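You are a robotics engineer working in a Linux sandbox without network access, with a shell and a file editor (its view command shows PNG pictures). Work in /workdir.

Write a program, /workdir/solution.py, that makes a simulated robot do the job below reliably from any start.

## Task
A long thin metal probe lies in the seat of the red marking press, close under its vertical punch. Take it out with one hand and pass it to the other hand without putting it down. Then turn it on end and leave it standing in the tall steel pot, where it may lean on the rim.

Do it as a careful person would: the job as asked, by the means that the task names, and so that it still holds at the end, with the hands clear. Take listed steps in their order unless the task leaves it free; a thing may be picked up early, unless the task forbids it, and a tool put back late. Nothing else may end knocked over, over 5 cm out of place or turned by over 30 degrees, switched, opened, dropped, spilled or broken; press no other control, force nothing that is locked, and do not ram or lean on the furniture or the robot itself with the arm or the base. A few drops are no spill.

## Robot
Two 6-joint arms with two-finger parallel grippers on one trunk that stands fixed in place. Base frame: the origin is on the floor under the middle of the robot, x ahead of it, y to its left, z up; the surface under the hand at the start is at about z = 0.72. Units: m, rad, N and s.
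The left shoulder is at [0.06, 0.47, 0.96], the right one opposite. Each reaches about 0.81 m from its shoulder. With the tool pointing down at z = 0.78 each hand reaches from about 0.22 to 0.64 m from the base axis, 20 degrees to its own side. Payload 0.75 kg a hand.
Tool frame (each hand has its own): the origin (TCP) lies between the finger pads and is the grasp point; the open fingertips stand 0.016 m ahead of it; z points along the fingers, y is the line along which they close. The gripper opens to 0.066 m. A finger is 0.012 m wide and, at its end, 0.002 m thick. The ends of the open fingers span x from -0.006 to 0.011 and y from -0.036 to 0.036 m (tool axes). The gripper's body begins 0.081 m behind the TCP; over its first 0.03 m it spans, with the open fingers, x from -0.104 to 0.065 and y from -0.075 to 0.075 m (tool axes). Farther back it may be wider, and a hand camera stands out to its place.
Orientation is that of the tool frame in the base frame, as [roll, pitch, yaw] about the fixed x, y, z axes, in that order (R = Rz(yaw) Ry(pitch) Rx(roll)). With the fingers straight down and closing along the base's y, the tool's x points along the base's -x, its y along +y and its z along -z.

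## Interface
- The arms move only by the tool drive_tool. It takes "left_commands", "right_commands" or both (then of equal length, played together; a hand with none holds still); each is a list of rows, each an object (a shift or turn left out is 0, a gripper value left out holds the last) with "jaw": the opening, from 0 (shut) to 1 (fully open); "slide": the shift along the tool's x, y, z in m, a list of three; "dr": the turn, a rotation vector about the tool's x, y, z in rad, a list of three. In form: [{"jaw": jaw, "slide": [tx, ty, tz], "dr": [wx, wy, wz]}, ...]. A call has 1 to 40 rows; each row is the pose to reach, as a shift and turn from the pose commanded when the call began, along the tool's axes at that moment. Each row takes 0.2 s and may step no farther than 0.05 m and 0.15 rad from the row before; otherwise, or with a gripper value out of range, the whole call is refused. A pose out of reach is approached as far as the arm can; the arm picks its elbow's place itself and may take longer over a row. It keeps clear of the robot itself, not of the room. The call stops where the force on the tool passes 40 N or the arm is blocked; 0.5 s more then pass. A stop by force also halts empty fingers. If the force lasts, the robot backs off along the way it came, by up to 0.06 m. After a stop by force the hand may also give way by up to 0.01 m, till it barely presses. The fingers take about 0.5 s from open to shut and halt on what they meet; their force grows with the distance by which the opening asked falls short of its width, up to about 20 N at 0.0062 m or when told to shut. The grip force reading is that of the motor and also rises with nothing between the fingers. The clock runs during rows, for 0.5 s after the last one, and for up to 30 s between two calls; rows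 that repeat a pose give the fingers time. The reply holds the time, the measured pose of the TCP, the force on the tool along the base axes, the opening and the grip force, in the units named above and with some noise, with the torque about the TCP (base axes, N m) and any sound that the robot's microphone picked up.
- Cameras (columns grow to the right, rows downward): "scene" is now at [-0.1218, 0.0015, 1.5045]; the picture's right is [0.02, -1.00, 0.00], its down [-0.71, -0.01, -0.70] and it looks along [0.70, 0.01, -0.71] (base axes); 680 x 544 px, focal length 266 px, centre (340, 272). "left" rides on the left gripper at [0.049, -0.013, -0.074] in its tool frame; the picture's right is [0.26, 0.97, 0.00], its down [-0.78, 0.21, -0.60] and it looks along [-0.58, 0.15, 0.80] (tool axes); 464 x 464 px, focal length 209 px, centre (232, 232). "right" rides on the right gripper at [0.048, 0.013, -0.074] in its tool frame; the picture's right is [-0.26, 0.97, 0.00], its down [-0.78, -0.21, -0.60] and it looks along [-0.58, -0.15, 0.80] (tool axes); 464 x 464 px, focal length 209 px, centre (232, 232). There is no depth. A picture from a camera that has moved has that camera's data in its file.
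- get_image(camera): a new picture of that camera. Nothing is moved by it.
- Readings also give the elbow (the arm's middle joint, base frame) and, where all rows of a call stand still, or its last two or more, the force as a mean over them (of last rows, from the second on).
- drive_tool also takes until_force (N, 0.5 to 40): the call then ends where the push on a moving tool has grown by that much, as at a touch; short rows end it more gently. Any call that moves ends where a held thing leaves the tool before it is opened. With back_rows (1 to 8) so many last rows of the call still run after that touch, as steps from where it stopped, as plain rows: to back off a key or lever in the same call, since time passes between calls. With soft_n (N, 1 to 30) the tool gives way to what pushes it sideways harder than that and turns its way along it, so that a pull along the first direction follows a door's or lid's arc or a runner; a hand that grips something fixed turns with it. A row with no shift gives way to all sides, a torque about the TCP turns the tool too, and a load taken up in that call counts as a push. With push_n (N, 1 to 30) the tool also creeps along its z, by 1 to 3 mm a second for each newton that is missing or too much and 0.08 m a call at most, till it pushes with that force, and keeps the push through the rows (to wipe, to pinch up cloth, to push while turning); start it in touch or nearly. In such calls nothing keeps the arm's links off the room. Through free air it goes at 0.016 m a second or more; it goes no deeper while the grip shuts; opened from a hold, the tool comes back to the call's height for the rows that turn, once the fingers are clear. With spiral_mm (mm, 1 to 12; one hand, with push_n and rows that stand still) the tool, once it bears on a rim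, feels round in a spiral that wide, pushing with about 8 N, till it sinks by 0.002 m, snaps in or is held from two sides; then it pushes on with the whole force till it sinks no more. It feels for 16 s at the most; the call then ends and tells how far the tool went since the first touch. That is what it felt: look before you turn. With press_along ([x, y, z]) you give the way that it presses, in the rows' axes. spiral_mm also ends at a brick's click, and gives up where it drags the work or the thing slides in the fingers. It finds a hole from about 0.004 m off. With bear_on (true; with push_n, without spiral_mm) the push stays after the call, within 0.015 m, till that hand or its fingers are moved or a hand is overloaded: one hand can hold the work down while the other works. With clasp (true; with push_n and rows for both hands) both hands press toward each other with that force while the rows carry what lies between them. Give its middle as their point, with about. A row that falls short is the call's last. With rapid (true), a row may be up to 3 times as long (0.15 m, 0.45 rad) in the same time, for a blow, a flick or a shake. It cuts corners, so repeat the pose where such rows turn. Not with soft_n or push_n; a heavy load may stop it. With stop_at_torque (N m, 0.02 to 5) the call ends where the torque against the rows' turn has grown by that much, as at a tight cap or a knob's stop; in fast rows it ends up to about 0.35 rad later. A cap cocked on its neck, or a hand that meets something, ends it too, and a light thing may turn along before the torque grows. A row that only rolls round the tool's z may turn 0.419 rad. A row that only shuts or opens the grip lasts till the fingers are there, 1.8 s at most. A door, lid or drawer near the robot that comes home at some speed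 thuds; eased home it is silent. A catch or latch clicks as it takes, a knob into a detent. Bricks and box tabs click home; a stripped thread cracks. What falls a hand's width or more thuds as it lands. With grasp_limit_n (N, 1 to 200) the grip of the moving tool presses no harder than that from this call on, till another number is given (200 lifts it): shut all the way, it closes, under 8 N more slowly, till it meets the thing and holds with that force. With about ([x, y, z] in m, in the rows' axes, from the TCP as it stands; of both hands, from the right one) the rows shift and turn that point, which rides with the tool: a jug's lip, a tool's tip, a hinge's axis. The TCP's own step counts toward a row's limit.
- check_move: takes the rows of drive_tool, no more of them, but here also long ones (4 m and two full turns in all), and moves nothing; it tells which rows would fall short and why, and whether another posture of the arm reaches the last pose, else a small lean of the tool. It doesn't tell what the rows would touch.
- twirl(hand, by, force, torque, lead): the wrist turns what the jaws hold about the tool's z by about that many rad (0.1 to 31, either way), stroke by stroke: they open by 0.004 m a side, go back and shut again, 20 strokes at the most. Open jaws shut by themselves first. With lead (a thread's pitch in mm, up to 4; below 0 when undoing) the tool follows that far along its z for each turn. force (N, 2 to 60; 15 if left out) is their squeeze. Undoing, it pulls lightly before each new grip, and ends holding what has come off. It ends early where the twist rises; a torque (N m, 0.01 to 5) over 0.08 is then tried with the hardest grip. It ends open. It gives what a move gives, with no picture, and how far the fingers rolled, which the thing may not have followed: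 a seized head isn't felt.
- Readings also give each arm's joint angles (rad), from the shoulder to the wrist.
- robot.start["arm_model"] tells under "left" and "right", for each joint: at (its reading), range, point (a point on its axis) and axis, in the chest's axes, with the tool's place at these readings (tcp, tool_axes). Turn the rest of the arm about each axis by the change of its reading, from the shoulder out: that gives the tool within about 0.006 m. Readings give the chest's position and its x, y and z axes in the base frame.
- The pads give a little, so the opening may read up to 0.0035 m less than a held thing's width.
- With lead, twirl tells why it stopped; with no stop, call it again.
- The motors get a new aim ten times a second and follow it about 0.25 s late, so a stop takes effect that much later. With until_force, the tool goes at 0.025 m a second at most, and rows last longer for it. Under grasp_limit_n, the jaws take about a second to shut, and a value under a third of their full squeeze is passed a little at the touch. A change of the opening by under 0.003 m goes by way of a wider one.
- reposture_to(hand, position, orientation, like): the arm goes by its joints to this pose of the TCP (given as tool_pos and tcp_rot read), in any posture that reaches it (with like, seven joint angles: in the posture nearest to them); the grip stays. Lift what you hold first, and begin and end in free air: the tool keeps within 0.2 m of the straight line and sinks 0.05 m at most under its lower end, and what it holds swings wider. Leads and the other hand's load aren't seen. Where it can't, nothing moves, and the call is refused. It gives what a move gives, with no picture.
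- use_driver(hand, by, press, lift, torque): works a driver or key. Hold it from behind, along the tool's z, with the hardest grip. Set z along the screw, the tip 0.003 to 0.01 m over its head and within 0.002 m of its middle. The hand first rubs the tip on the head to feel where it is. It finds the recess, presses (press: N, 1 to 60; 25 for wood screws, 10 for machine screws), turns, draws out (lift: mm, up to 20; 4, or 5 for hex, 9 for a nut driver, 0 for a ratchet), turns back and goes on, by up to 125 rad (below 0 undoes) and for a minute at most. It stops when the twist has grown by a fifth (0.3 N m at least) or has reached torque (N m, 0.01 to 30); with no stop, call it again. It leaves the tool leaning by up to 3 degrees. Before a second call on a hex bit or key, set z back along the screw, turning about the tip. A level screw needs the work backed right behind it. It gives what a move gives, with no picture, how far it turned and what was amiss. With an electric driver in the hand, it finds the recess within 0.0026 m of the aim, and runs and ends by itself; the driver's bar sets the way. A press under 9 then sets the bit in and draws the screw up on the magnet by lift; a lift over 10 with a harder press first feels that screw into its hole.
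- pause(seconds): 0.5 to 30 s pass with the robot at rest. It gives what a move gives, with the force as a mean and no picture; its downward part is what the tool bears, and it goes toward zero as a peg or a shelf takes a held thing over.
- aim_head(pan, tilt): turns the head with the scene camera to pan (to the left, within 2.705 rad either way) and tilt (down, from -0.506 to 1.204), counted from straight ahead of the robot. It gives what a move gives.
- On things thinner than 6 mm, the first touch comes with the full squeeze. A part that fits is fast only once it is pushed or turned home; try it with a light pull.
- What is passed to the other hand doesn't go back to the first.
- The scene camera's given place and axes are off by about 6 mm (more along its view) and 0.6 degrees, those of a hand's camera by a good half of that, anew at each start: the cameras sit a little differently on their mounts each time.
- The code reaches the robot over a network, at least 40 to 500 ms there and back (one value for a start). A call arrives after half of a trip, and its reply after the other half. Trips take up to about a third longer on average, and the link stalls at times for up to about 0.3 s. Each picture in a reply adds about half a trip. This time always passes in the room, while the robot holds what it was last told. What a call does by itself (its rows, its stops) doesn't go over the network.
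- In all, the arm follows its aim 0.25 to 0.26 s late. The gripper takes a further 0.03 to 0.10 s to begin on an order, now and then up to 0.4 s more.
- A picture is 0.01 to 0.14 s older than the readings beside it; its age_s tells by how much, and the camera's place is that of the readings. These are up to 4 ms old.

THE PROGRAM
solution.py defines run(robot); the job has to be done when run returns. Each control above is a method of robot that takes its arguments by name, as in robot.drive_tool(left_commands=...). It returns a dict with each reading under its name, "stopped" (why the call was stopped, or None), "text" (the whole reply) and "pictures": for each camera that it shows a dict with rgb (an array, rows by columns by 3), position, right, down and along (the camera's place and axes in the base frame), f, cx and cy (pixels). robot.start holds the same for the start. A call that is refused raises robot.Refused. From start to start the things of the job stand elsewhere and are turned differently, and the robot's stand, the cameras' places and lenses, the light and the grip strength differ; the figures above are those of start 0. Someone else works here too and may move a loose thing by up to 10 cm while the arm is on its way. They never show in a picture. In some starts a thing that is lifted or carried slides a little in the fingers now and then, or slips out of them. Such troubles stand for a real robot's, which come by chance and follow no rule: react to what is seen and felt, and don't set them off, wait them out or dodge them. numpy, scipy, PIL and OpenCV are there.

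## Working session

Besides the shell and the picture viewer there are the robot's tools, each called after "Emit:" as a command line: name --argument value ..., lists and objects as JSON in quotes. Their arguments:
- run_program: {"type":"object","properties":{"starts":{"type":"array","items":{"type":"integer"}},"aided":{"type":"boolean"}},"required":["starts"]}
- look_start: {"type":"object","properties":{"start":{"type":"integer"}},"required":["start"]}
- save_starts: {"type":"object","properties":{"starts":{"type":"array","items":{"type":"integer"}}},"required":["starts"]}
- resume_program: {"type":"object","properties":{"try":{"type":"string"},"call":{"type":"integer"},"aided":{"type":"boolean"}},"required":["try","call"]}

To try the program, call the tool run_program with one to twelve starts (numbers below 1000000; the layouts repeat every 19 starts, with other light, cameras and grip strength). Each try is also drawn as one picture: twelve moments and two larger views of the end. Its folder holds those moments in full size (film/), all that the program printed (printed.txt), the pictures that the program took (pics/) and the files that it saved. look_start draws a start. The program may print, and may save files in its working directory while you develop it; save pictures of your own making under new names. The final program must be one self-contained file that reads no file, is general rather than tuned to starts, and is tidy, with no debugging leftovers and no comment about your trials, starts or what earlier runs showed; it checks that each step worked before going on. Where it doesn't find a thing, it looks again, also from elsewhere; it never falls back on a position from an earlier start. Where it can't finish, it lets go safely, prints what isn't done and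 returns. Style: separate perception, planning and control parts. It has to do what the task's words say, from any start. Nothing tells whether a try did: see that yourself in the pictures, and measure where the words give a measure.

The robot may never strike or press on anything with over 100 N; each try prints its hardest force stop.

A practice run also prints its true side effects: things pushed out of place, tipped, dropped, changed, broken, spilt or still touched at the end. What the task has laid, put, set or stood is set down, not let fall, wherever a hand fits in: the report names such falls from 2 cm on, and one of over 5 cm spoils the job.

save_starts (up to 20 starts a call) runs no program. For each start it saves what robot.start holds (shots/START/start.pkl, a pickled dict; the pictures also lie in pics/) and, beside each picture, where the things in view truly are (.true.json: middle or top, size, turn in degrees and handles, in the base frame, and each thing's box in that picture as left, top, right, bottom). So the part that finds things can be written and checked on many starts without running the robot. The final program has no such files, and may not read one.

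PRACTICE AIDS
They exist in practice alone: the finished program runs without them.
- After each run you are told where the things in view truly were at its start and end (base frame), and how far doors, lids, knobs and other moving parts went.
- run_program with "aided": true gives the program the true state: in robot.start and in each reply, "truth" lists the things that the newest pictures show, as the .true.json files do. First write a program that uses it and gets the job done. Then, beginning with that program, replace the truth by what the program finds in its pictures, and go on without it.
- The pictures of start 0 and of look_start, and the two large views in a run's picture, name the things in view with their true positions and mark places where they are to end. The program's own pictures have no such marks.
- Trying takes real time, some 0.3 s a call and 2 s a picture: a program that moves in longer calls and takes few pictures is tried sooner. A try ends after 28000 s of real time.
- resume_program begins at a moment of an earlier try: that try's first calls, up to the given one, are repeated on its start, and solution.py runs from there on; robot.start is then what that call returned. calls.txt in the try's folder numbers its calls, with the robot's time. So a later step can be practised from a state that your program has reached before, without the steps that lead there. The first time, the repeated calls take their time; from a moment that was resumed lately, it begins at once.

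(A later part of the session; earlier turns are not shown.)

View /workdir/dev/m0.png

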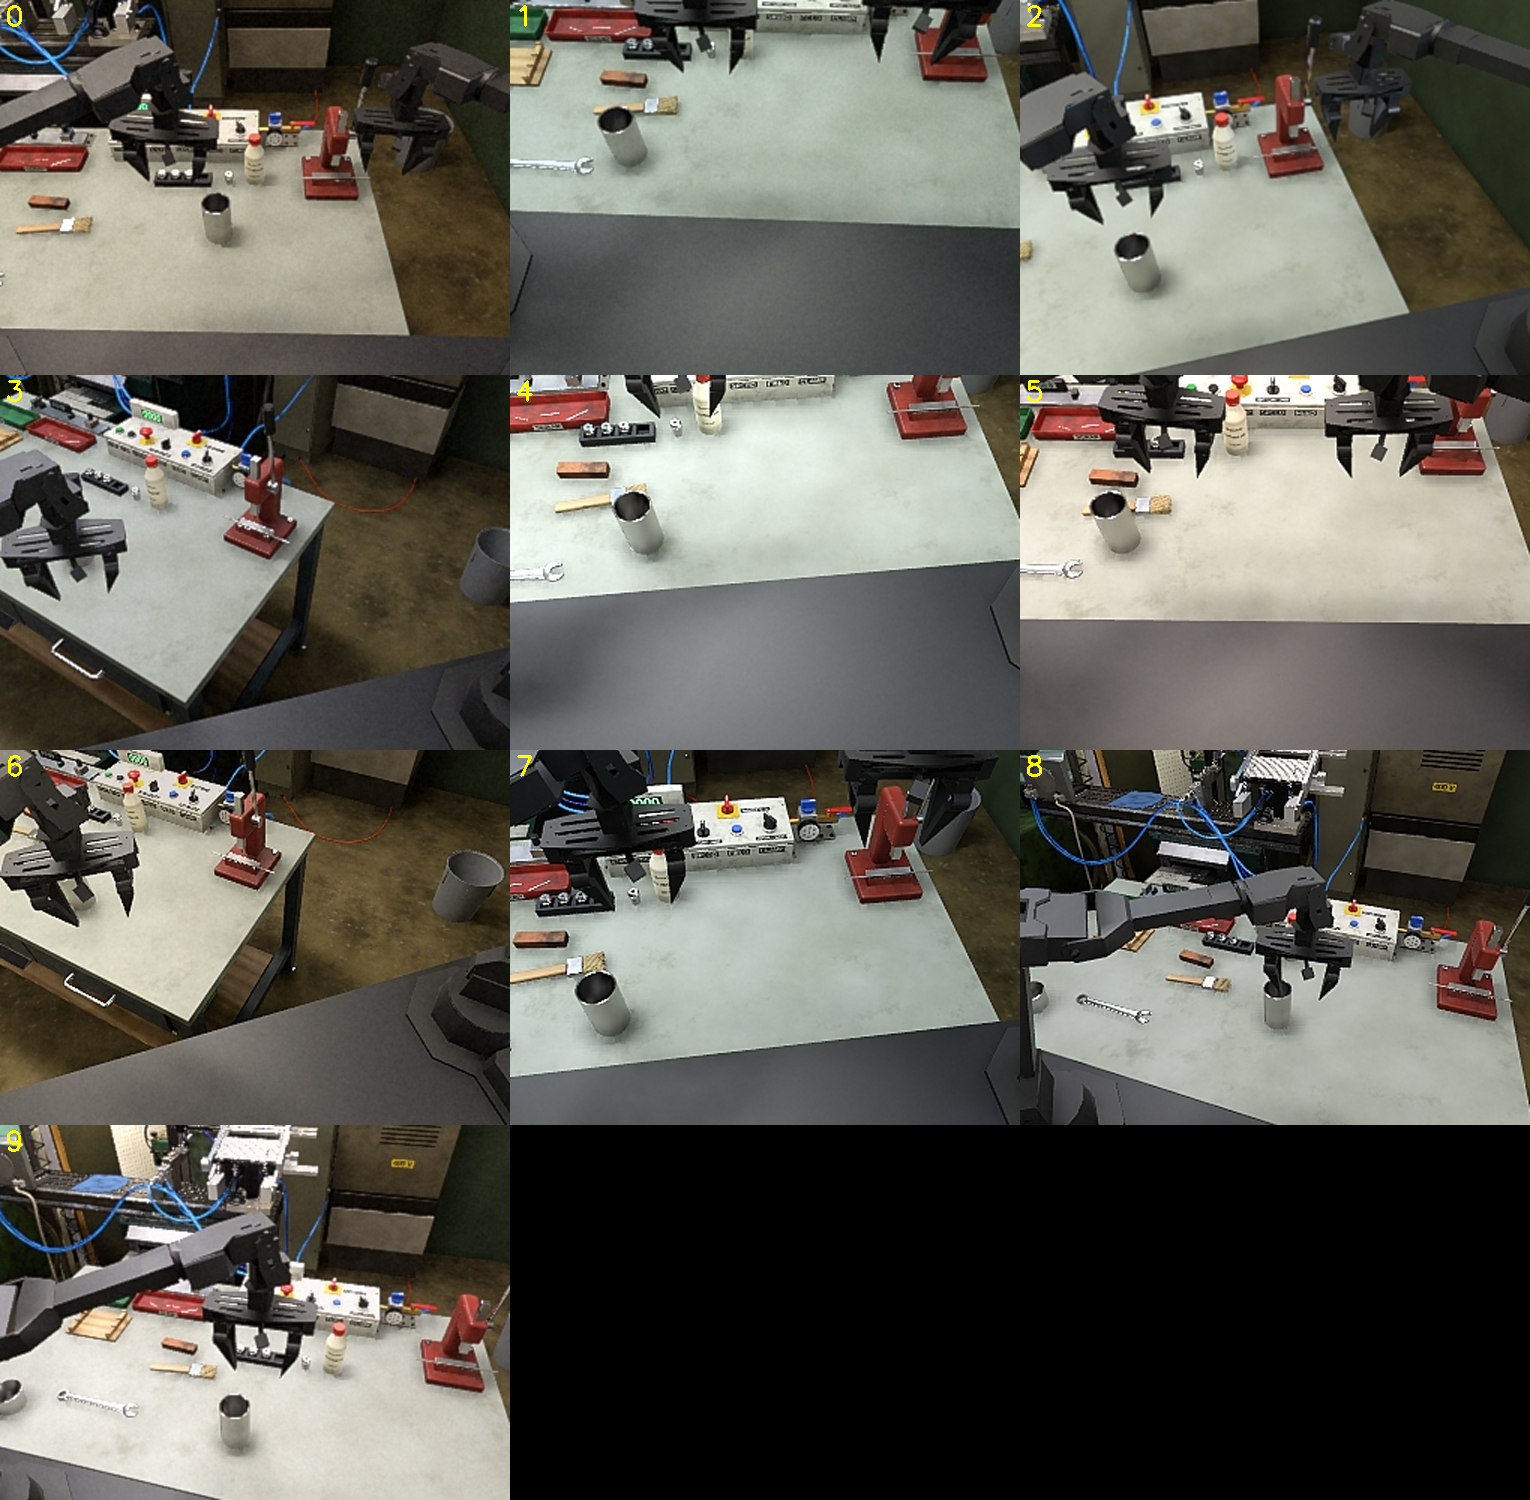

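View /workdir/dev/m1.png

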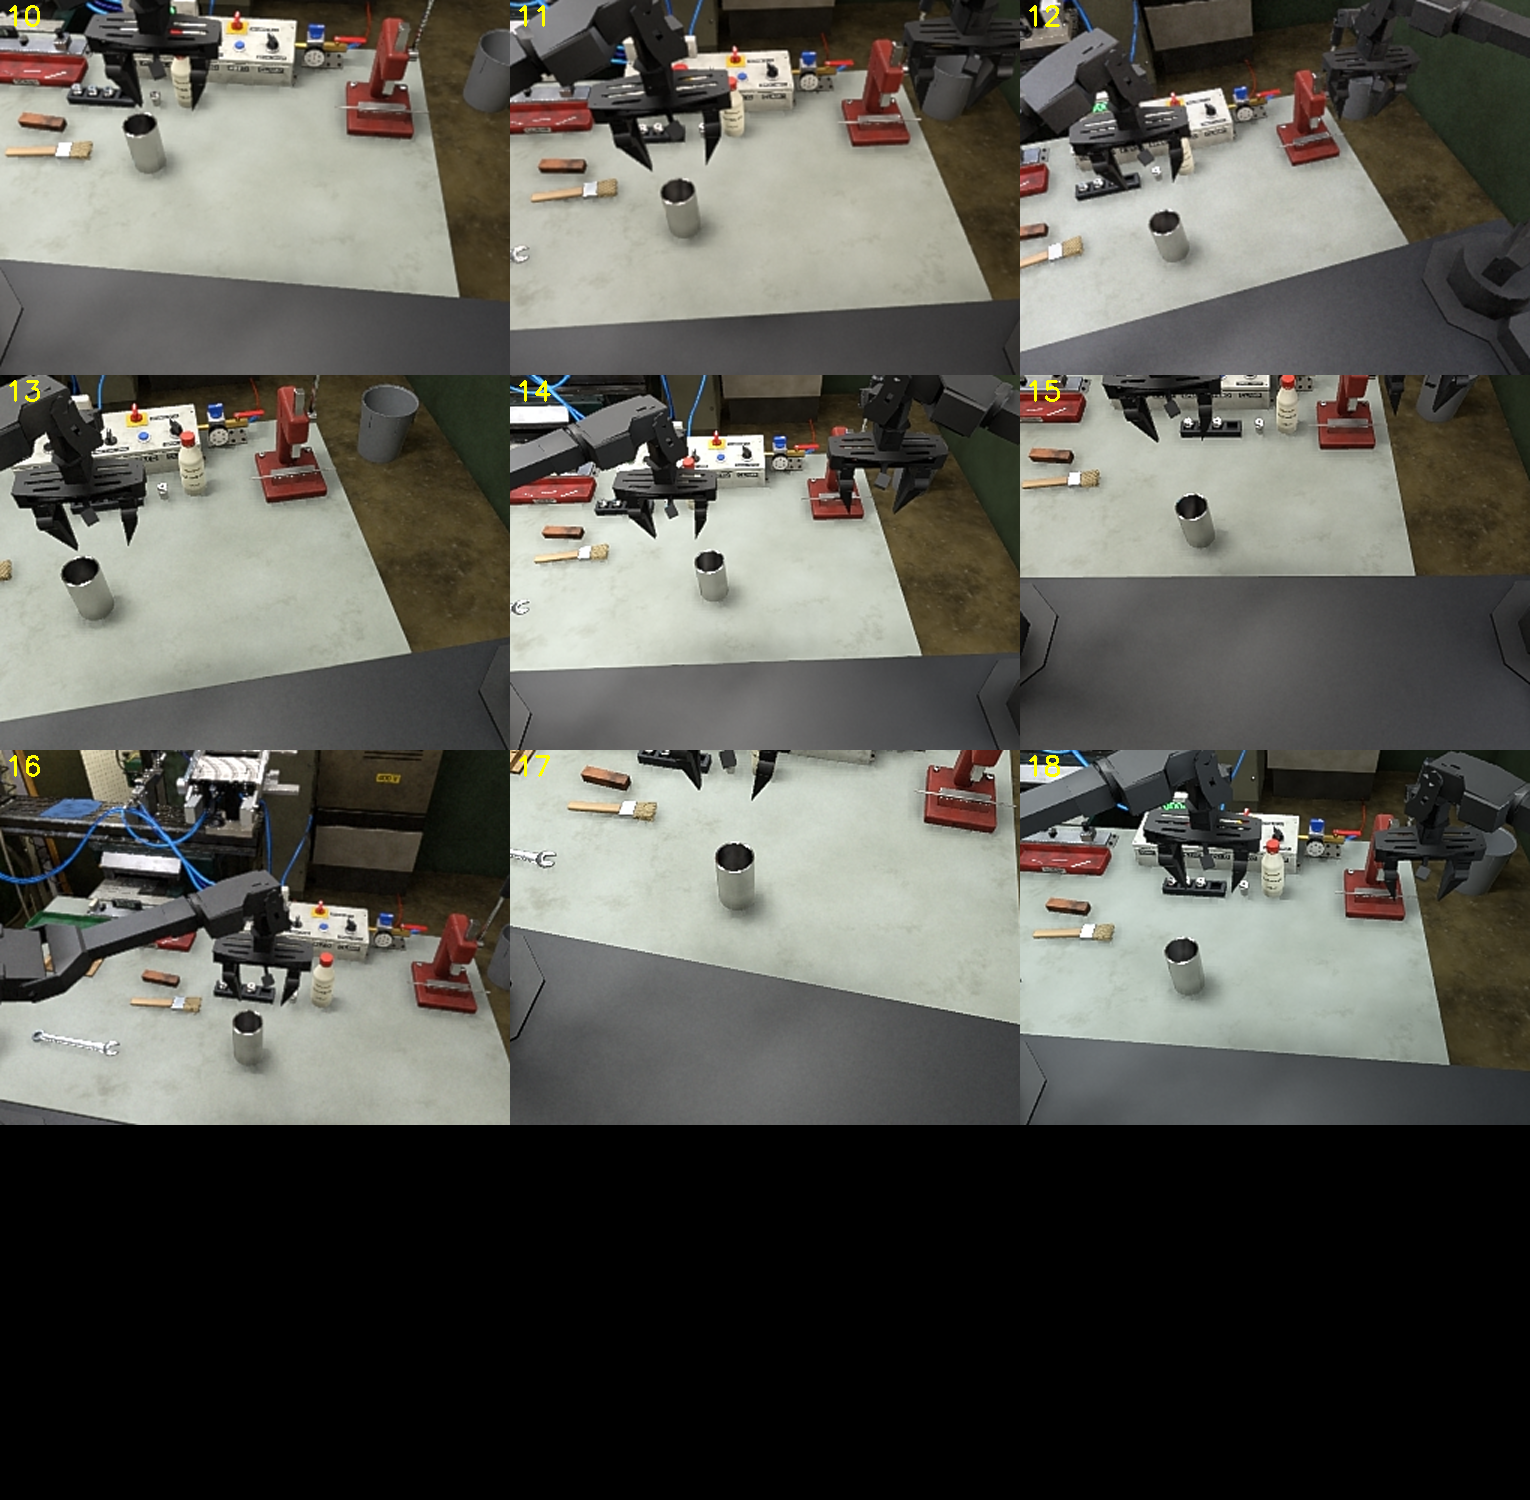

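```bash
cd /workdir; cat > dev/lib0.py <<'EOF'
import numpy as np, pickle, time
from scipy.spatial.transform import Rotation as Rot

def unit(v):
    v=np.asarray(v,float); return v/np.linalg.norm(v)
def pose(R,p):
    T=np.eye(4); T[:3,:3]=R; T[:3,3]=p; return T
def read_pose(r,h):
    return pose(Rot.from_euler('xyz',r[h+'_tcp_rot']).as_matrix(),r[h+'_tool_pos'])
def frame_zx(z,xhint):
    z=unit(z); x=unit(np.asarray(xhint,float)-z*np.dot(xhint,z)); return np.column_stack([x,np.cross(z,x),z])
def frame_zy(z,yhint):
    z=unit(z); y=unit(np.asarray(yhint,float)-z*np.dot(yhint,z)); return np.column_stack([np.cross(y,z),y,z])
class Log:
    def __init__(s,robot):
        s.robot=robot; s.log=[('start',{},robot.start)]; s.last=robot.start
        s.cmd={h:read_pose(robot.start,h) for h in('left','right')}
    def call(s,name,**kw):
        r=getattr(s.robot,name)(**kw); s.log.append((name,kw,r))
        if 'left_tool_pos' in r: s.last=r
        return r
    def save(s):
        pickle.dump(s.log,open('log.pkl','wb'))
    def go(s,h,T,jaw=None,step=0.03,turn=0.12,hold=1,**kw):
        A=s.cmd[h]; D=np.linalg.inv(A)@T
        rv=Rot.from_matrix(D[:3,:3]).as_rotvec()
        n=int(max(1,np.ceil(np.linalg.norm(D[:3,3])/step),np.ceil(np.linalg.norm(rv)/turn)))
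        rows=[dict(slide=list(map(float,D[:3,3]*k/n)),dr=list(map(float,rv*k/n))) for k in list(range(1,n+1))+[n]*hold]
        if jaw is not None:
            for r in rows: r['jaw']=jaw
        r=s.call('drive_tool',**{h+'_commands':rows},**kw)
        s.cmd[h]=T
        M=read_pose(r,h)
        print(h,'t',r['time'],'stopped',r['stopped'],'err',np.round(M[:3,3]-T[:3,3],4),np.round(Rot.from_matrix(M[:3,:3]@T[:3,:3].T).as_rotvec(),3),'q',r[h+'_joint angles'],'F',r[h+'_force'],'pics',list(r.get('pictures',{})))
        return r
EOF
cat > dev/e1.py <<'EOF'
def run(robot):
    L=Log(robot)
    tr={t['name']:t for t in robot.start['truth']} if isinstance(robot.start['truth'],list) else None
    print(robot.start['truth'])
    try:
        c=np.array([0.63,-0.185,0.762])
        # look from the front, camera above
        for p,z,x in [
            ([0.42,-0.2,0.92],[0.3,0,-1],[-1,0,0]),
            ([0.50,-0.19,0.84],[0.25,0,-1],[-1,0,0]),
            ([0.52,-0.19,0.79],[0.6,0,-1],[-1,0,0]),
            ([0.52,-0.28,0.80],[0.6,0.3,-1],[-1,0,0]),
            ([0.55,-0.31,0.84],[0.6,0.5,-0.8],[-0.3,-1,0]),
            ([0.59,-0.30,0.81],[0.6,0.5,-0.8],[0,-1,0]),
            ([0.61,-0.28,0.785],[0.6,0.5,-0.8],[0,-1,0]),
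            ]:
            r=L.go('right',pose(frame_zx(z,x),p))
            r=L.call('get_image',camera='right')
        print(r['text'])
        print({k:v for k,v in r.items() if k not in('pictures','text')})
        r=L.call('aim_head',pan=-0.25,tilt=0.8)
        print(r['text'], list(r['pictures']))
        r=L.call('get_image',camera='scene')
        for p,z,x in [
            ([0.40,0.10,0.95],[0.0,0,-1],[-1,0,0]),
            ([0.47,0.10,0.90],[0.0,0,-1],[-1,0,0]),
            ([0.44,0.12,0.90],[0.7,-0.5,-0.7],[0,0,-1]),
            ]:
            r=L.go('left',pose(frame_zx(z,x),p))
            r=L.call('get_image',camera='left')
        print(L.log[-2][2]['text'])
        r=L.call('get_image',camera='scene')
    finally:
        L.save()
EOF
cat dev/lib0.py dev/e1.py > solution.py
```

```text
(no output)
```

Emit:
run_program --starts '[0]' --aided true

```text
start 0: the program ran to its end; ended at 22 s after 23 calls; force stops 0; side effects: none; picture: runs/002_start0/film.png
truly, at the start (base frame, m): metal probe middle [0.63, -0.185, 0.762], turned -90.0 degrees; steel pot middle [0.477, 0.102, 0.775], turned -72.0 degrees; press lever middle [0.634, -0.219, 1.01], turned to -0.0 degrees (shut 0.0, open 85.0); press ram middle [0.63, -0.185, 0.892], slid to -0.0 (shut 0.0, open 0.038); lid middle [0.665, 0.018, 0.863], turned -90.0 degrees; oil bottle middle [0.665, 0.018, 0.794], turned -90.0 degrees
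truly, at the end (base frame, m): metal probe middle [0.63, -0.185, 0.762], turned -90.0 degrees; steel pot middle [0.477, 0.102, 0.775], turned -72.0 degrees; press ram middle [0.63, -0.185, 0.892], slid to -0.0 (shut 0.0, open 0.038); press lever middle [0.634, -0.219, 1.01], turned to -0.0 degrees (shut 0.0, open 85.0); lid middle [0.665, 0.018, 0.863], turned -90.0 degrees; collet middle [0.65, 0.088, 0.738], turned -90.0 degrees; oil bottle middle [0.665, 0.018, 0.794], turned -90.0 degrees; collet middle [0.65, 0.195, 0.741], turned -90.0 degrees; air supply valve middle [0.83, -0.118, 0.788], turned to 90.0 degrees (shut 0.0, open 90.0); collet rack middle [0.65, 0.213, 0.731], turned -90.0 degrees; collet middle [0.65, 0.232, 0.741], turned -90.0 degrees; pressure knob middle [0.83, -0.038, 0.807], turned to 90.0 degrees (shut 0.0, open 180.0); probe feed button middle [0.77, 0.135, 0.804], slid to -0.0 (shut 0.0, open 0.004); clamp valve middle [0.772, 0.06, 0.816], turned to 0.0 degrees (shut 0.0, open 60.0); spindle speed dial middle [0.772, 0.21, 0.807], turned to 60.0 degrees (shut 0.0, open 120.0); emergency stop middle [0.775, 0.285, 0.824], slid to 0.0 (shut 0.0, open 0.008)
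truly, parts that move: press lever turns from 0 (shut) to 85 (open) degrees: -0 at the start, -0 to -0 on the way, -0 at the end; press ram slides from 0 (shut) to 38 (open) mm: -0 at the start, -0 to -0 on the way, -0 at the end; air supply valve turns from 0 (shut) to 90 (open) degrees: 90 at the start, 90 to 90 on the way, 90 at the end; pressure knob turns from 0 (shut) to 180 (open) degrees: 90 at the start, 90 to 90 on the way, 90 at the end; clamp valve turns from 0 (shut) to 60 (open) degrees: 0 at the start, 0 to 0 on the way, 0 at the end; probe feed button slides from 0 (shut) to 4 (open) mm: -0 at the start, -0 to -0 on the way, -0 at the end; spindle speed dial turns from 0 (shut) to 120 (open) degrees: 60 at the start, 60 to 60 on the way, 60 at the end; emergency stop slides from 0 (shut) to 8 (open) mm: 0 at the start, 0 to 0 on the way, 0 at the end
andles': [[0.83, -0.038, 0.814]], 'moves': 'turns', 'axis': [0.0, 0.0, -1.0], 'pivot': [0.83, -0.038, 0.795], 'now': 90.0, 'shut_open': [0.0, 180.0]}, {'name': 'collet', 'centre': [0.65, 0.088, 0.738], 'size': [0.024, 0.024, 0.035], 'yaw': -90.0, 'tilt': 0, 'foot_top_z': [0.72, 0.755]}, {'name': 'clamp valve', 'centre': [0.772, 0.06, 0.816], 'handles': [[0.772, 0.06, 0.822]], 'moves': 'turns', 'axis': [0.0, 0.0, -1.0], 'pivot': [0.772, 0.06, 0.803], 'now': 0.0, 'shut_open': [0.0, 60.0]}]}
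time: 15.2
left_tool_pos: [0.3255, 0.1401, 1.0628]
left_tcp_rot: [3.131, -0.005, 3.142]
left_force: [0.4, -1.6, 2.0]
left_moment: [0.04, 0.07, -0.04]
left_grip_width: 0.066
left_finger_force: 0.0
left_joint angles: [0.894, 0.232, 0.0, 1.258, -0.002, 1.663, 0.894]
left_elbow: [0.1391, 0.3711, 1.2381]
right_tool_pos: [0.609, -0.2796, 0.7882]
right_tcp_rot: [-2.442, 0.373, -1.274]
right_force: [-13.7, -4.4, 5.5]
right_moment: [0.32, 0.11, 0.23]
right_grip_width: 0.066
right_finger_force: 0.1
right_joint angles: [0.222, 0.724, 0.0, 1.642, 1.41, 0.337, -2.786]
right_elbow: [0.2979, -0.417, 1.145]
chest position: [0.0, -0.0002, 0.9601]
chest axes: [[1.0, 0.0, 0.0], [0.0, 1.0, 0.0], [0.0, 0.0, 1.0]]
head pan, tilt: [-0.251, 0.801] []
left t 17.3 stopped None err [-0.0034  0.0006  0.0025] [ 0.004  0.005 -0.002] q [0.831, 0.531, 0.0, 1.162, 0.002, 1.456, 0.827] F [-14.3, 16.4, -2.2] pics []
left t 18.9 stopped None err [-0.0017 -0.0006  0.0022] [-0.002  0.003 -0.002] q [0.737, 0.78, 0.0, 0.888, 0.003, 1.475, 0.733] F [-21.8, 18.4, -2.5] pics []
left t 22.0 stopped None err [ 0.0002 -0.0017 -0.0099] [0.007 0.013 0.002] q [0.799, 0.318, 0.0, 2.018, -1.967, 0.147, 2.089] F [9.5, -11.8, -7.9] pics []
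time: 22.0
left_tool_pos: [0.4402, 0.1183, 0.8901]
left_tcp_rot: [-3.138, 0.873, 2.526]
left_force: [9.5, -11.8, -7.9]
left_moment: [-0.02, -0.09, 0.15]
left_grip_width: 0.066
left_finger_force: 0.1
left_joint angles: [0.799, 0.318, 0.0, 2.018, -1.967, 0.147, 2.089]
left_elbow: [0.1649, 0.3621, 1.2261]
right_tool_pos: [0.61, -0.2787, 0.7883]
right_tcp_rot: [-2.438, 0.373, -1.272]
right_force: [-8.4, -2.4, 5.3]
right_moment: [0.25, 0.05, 0.13]
right_grip_width: 0.066
right_finger_force: 0.0
right_joint angles: [0.223, 0.728, 0.0, 1.639, 1.41, 0.335, -2.784]
right_elbow: [0.298, -0.4159, 1.145]
left joints allow a turn about the tool's z of: [5.236, -1.047]
chest position: [0.0, -0.0002, 0.9601]
chest axes: [[1.0, 0.0, 0.0], [0.0, 1.0, 0.0], [0.0, 0.0, 1.0]]
head pan, tilt: [-0.251, 0.801]
```

```bash
cd /workdir; ls runs/002_start0 runs/002_start0/*/; grep -E "^(right|left) t" runs/002_start0/printed.txt; cat runs/002_start0/calls.txt | cut -c1-200; python3 -c "
import cv2,glob,numpy as np
f=sorted(glob.glob('runs/002_start0/pics/*right.png'))[-7:]+sorted(glob.glob('runs/002_start0/pics/*left.png'))[-3:]
print(f)
ims=[cv2.imread(x) for x in f]
ims+=[ims[0]*0]*2
cv2.imwrite('dev/v.png',np.vstack([np.hstack(ims[i*4:i*4+4]) for i in range(3)]))
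"
```

```text
runs/002_start0:
calls.txt
film
film.png
log.pkl
pics
printed.txt
solution.py

runs/002_start0/film/:
00_0s.png
01_5s.png
02_5s.png
03_11s.png
04_11s.png
05_15s.png
06_15s.png
07_22s.png
08_22s.png
09_22s.png
10_22s.png
11_22s.png

runs/002_start0/pics/:
000_left.json
000_left.png
000_right.json
000_right.png
000_scene.json
000_scene.png
002_right.json
002_right.png
004_right.json
004_right.png
007_right.json
007_right.png
009_right.json
009_right.png
012_right.json
012_right.png
014_right.json
014_right.png
016_right.json
016_right.png
018_scene.json
018_scene.png
020_left.json
020_left.png
022_left.json
022_left.png
025_left.json
025_left.png
026_scene.json
026_scene.png
right t 1.6 stopped None err [0.0012 0.0005 0.0063] [ 0.01  -0.007  0.001] q [0.726, 0.241, 0.0, 1.74, -0.234, 0.942, 0.843] F [3.9, 2.6, 6.6] pics []
right t 3.4 stopped None err [-0.002  -0.0001  0.0027] [ 0.003  0.001 -0.001] q [0.621, 0.583, 0.0, 1.478, -0.18, 0.888, 0.723] F [-16.8, -11.8, 1.4] pics []
right t 5.0 stopped None err [0.0033 0.0007 0.0082] [ 0.012 -0.012 -0.001] q [0.66, 0.642, 0.0, 1.641, -0.7, 0.508, 1.225] F [4.5, 3.0, 5.4] pics []
right t 7.0 stopped None err [-0.0037  0.0024 -0.0114] [-0.007  0.026  0.008] q [0.377, 0.52, 0.0, 1.944, 0.445, 0.129, 0.021] F [15.1, 5.9, -9.0] pics []
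right t 10.7 stopped None err [-0.0063  0.0005 -0.015 ] [ 0.006  0.033 -0.002] q [0.183, 0.482, 0.0, 1.95, 1.478, 0.358, -2.59] F [-3.4, 2.1, -6.0] pics []
right t 12.3 stopped None err [-0.0009 -0.0007  0.0029] [ 0.014  0.002 -0.006] q [0.185, 0.613, 0.0, 1.763, 1.421, 0.358, -2.812] F [-14.8, -3.1, 6.9] pics []
right t 13.7 stopped None err [-0.0015  0.0002  0.0031] [0.007 0.    0.005] q [0.222, 0.724, 0.0, 1.644, 1.41, 0.337, -2.786] F [-15.7, -5.0, 7.8] pics []
left t 17.3 stopped None err [-0.0034  0.0006  0.0025] [ 0.004  0.005 -0.002] q [0.831, 0.531, 0.0, 1.162, 0.002, 1.456, 0.827] F [-14.3, 16.4, -2.2] pics []
left t 18.9 stopped None err [-0.0017 -0.0006  0.0022] [-0.002  0.003 -0.002] q [0.737, 0.78, 0.0, 0.888, 0.003, 1.475, 0.733] F [-21.8, 18.4, -2.5] pics []
left t 22.0 stopped None err [ 0.0002 -0.0017 -0.0099] [0.007 0.013 0.002] q [0.799, 0.318, 0.0, 2.018, -1.967, 0.147, 2.089] F [9.5, -11.8, -7.9] pics []
1 1.6 s drive_tool
2 1.7 s get_image
3 3.4 s drive_tool
4 3.5 s get_image
5 5.0 s drive_tool
6 5.2 s get_image
7 7.0 s drive_tool
8 7.2 s get_image
9 10.7 s drive_tool
10 10.8 s get_image
11 12.3 s drive_tool
12 12.4 s get_image
13 13.7 s drive_tool
14 13.9 s get_image
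15 15.2 s aim_head
16 15.3 s get_image
17 17.3 s drive_tool
18 17.4 s get_image
19 18.9 s drive_tool
20 19.0 s get_image
21 22.0 s drive_tool
22 22.1 s get_image
23 22.3 s get_image
['runs/002_start0/pics/002_right.png', 'runs/002_start0/pics/004_right.png', 'runs/002_start0/pics/007_right.png', 'runs/002_start0/pics/009_right.png', 'runs/002_start0/pics/012_right.png', 'runs/002_start0/pics/014_right.png', 'runs/002_start0/pics/016_right.png', 'runs/002_start0/pics/020_left.png', 'runs/002_start0/pics/022_left.png', 'runs/002_start0/pics/025_left.png']
```

View /workdir/dev/v.png

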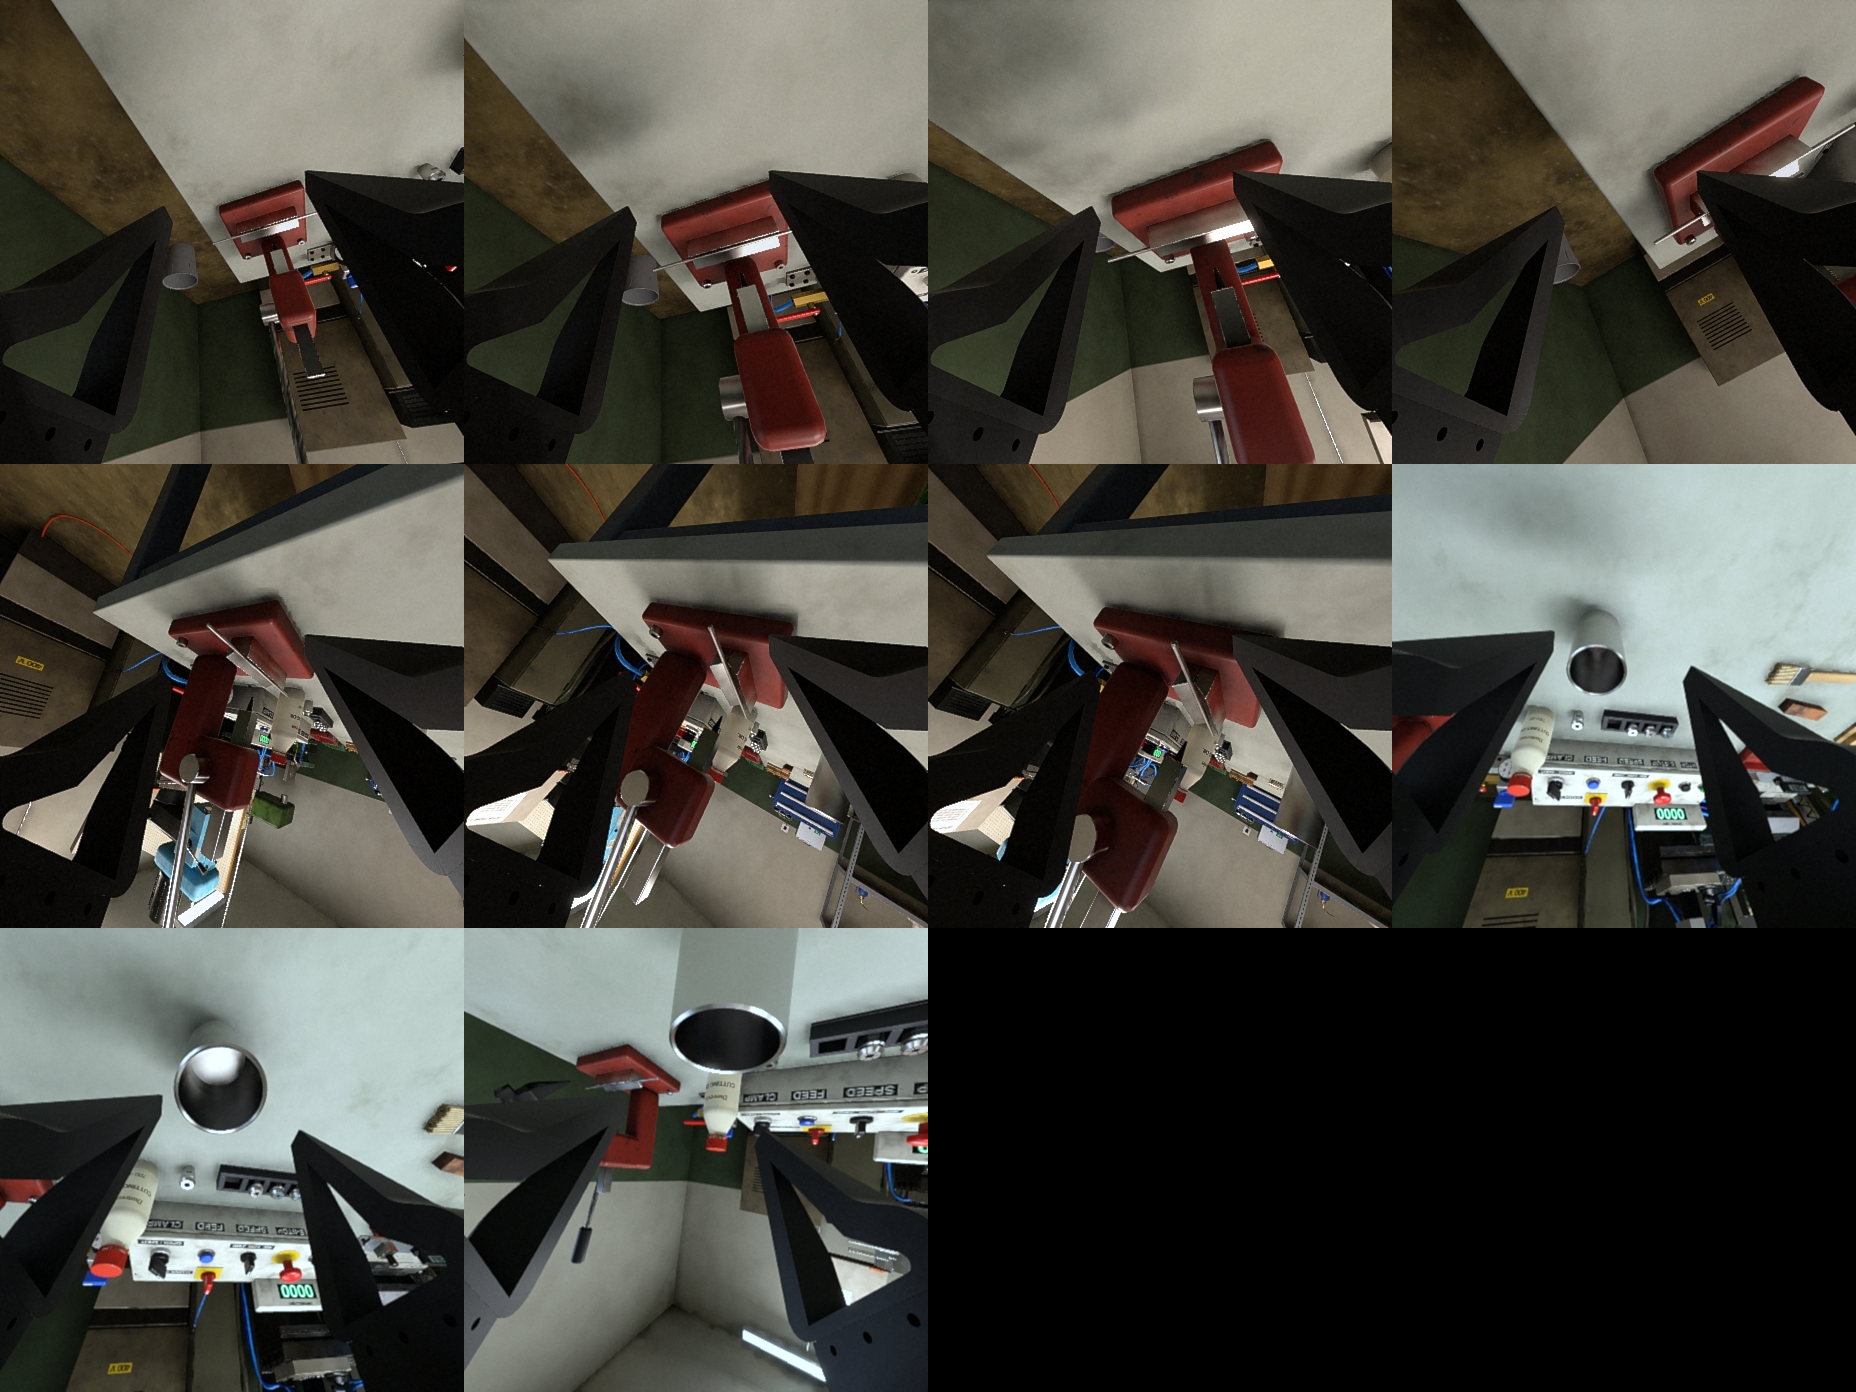

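View /workdir/runs/002_start0/film.png

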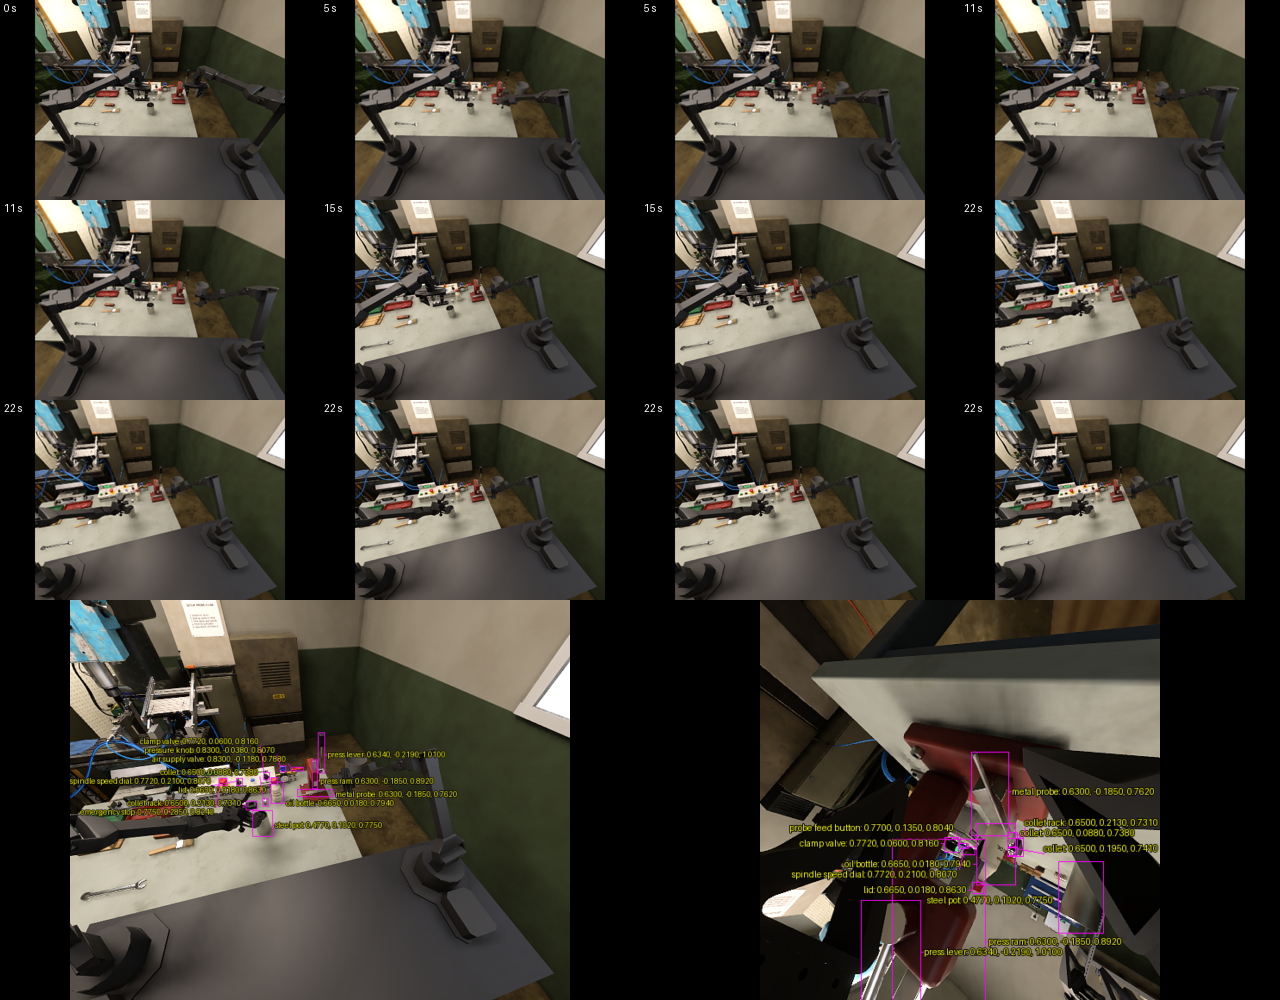

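```bash
cd /workdir; cat > dev/u.py <<'EOF'
import pickle,numpy as np,cv2,glob,json
def load(run):
    return pickle.load(open(glob.glob(f'/workdir/runs/{run}*/log.pkl')[0],'rb'))
def pics(log,cam=None):
    out=[]
    for i,(n,kw,r) in enumerate(log):
        for c,p in (r.get('pictures') or {}).items():
            if cam in (None,c): out.append((i,c,p,r))
    return out
def proj(p,X):
    X=np.atleast_2d(X)-p['position']
    z=X@p['along']
    return np.stack([p['cx']+p['f']*(X@p['right'])/z,p['cy']+p['f']*(X@p['down'])/z],-1)
def sheet(ims,cols,name='/workdir/dev/v.png'):
    h=max(i.shape[0] for i in ims); w=max(i.shape[1] for i in ims)
    ims=[np.pad(i,((0,h-i.shape[0]),(0,w-i.shape[1]),(0,0))) for i in ims]
    ims+=[ims[0]*0]*((-len(ims))%cols)
    cv2.imwrite(name,np.vstack([np.hstack(ims[i:i+cols]) for i in range(0,len(ims),cols)])[:,:,::-1])
def zoom(im,c,r,k,gamma=1.0):
    x,y=int(c[0]),int(c[1]); im=np.pad(im,((r,r),(r,r),(0,0)))
    s=cv2.resize(im[y:y+2*r,x:x+2*r],None,fx=k,fy=k,interpolation=cv2.INTER_CUBIC)
    return (255*(s/255.)**gamma).astype(np.uint8)
EOF
cd dev; python3 -c "
from u import *
L=load('002')
P=pics(L,'right')
ims=[]
for j,c in [(2,(260,235)),(3,(275,225)),(6,(260,225)),(7,(265,225))]:
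    i,_,p,r=P[j]
    im=zoom(p['rgb'],c,100,4,0.7)
    for q in proj(p,[[0.63,-0.185-0.0995,0.762],[0.63,-0.185+0.0995,0.762],[0.63,-0.185,0.762]]):
        cv2.circle(im,tuple(((q-np.array(c)+100)*4).astype(int)),6,(0,255,0),1)
    ims.append(im)
sheet(ims,2)
print(P[3][3].keys()); print(P[3][3]['truth'][0])
"
```

```text
dict_keys(['stopped', 'text', 'taken', 'truth', 'pictures'])
{'name': 'metal probe', 'centre': [0.63, -0.185, 0.762], 'size': [0.199, 0.004, 0.004], 'yaw': -90.0, 'tilt': 0, 'foot_top_z': [0.76, 0.764]}
```

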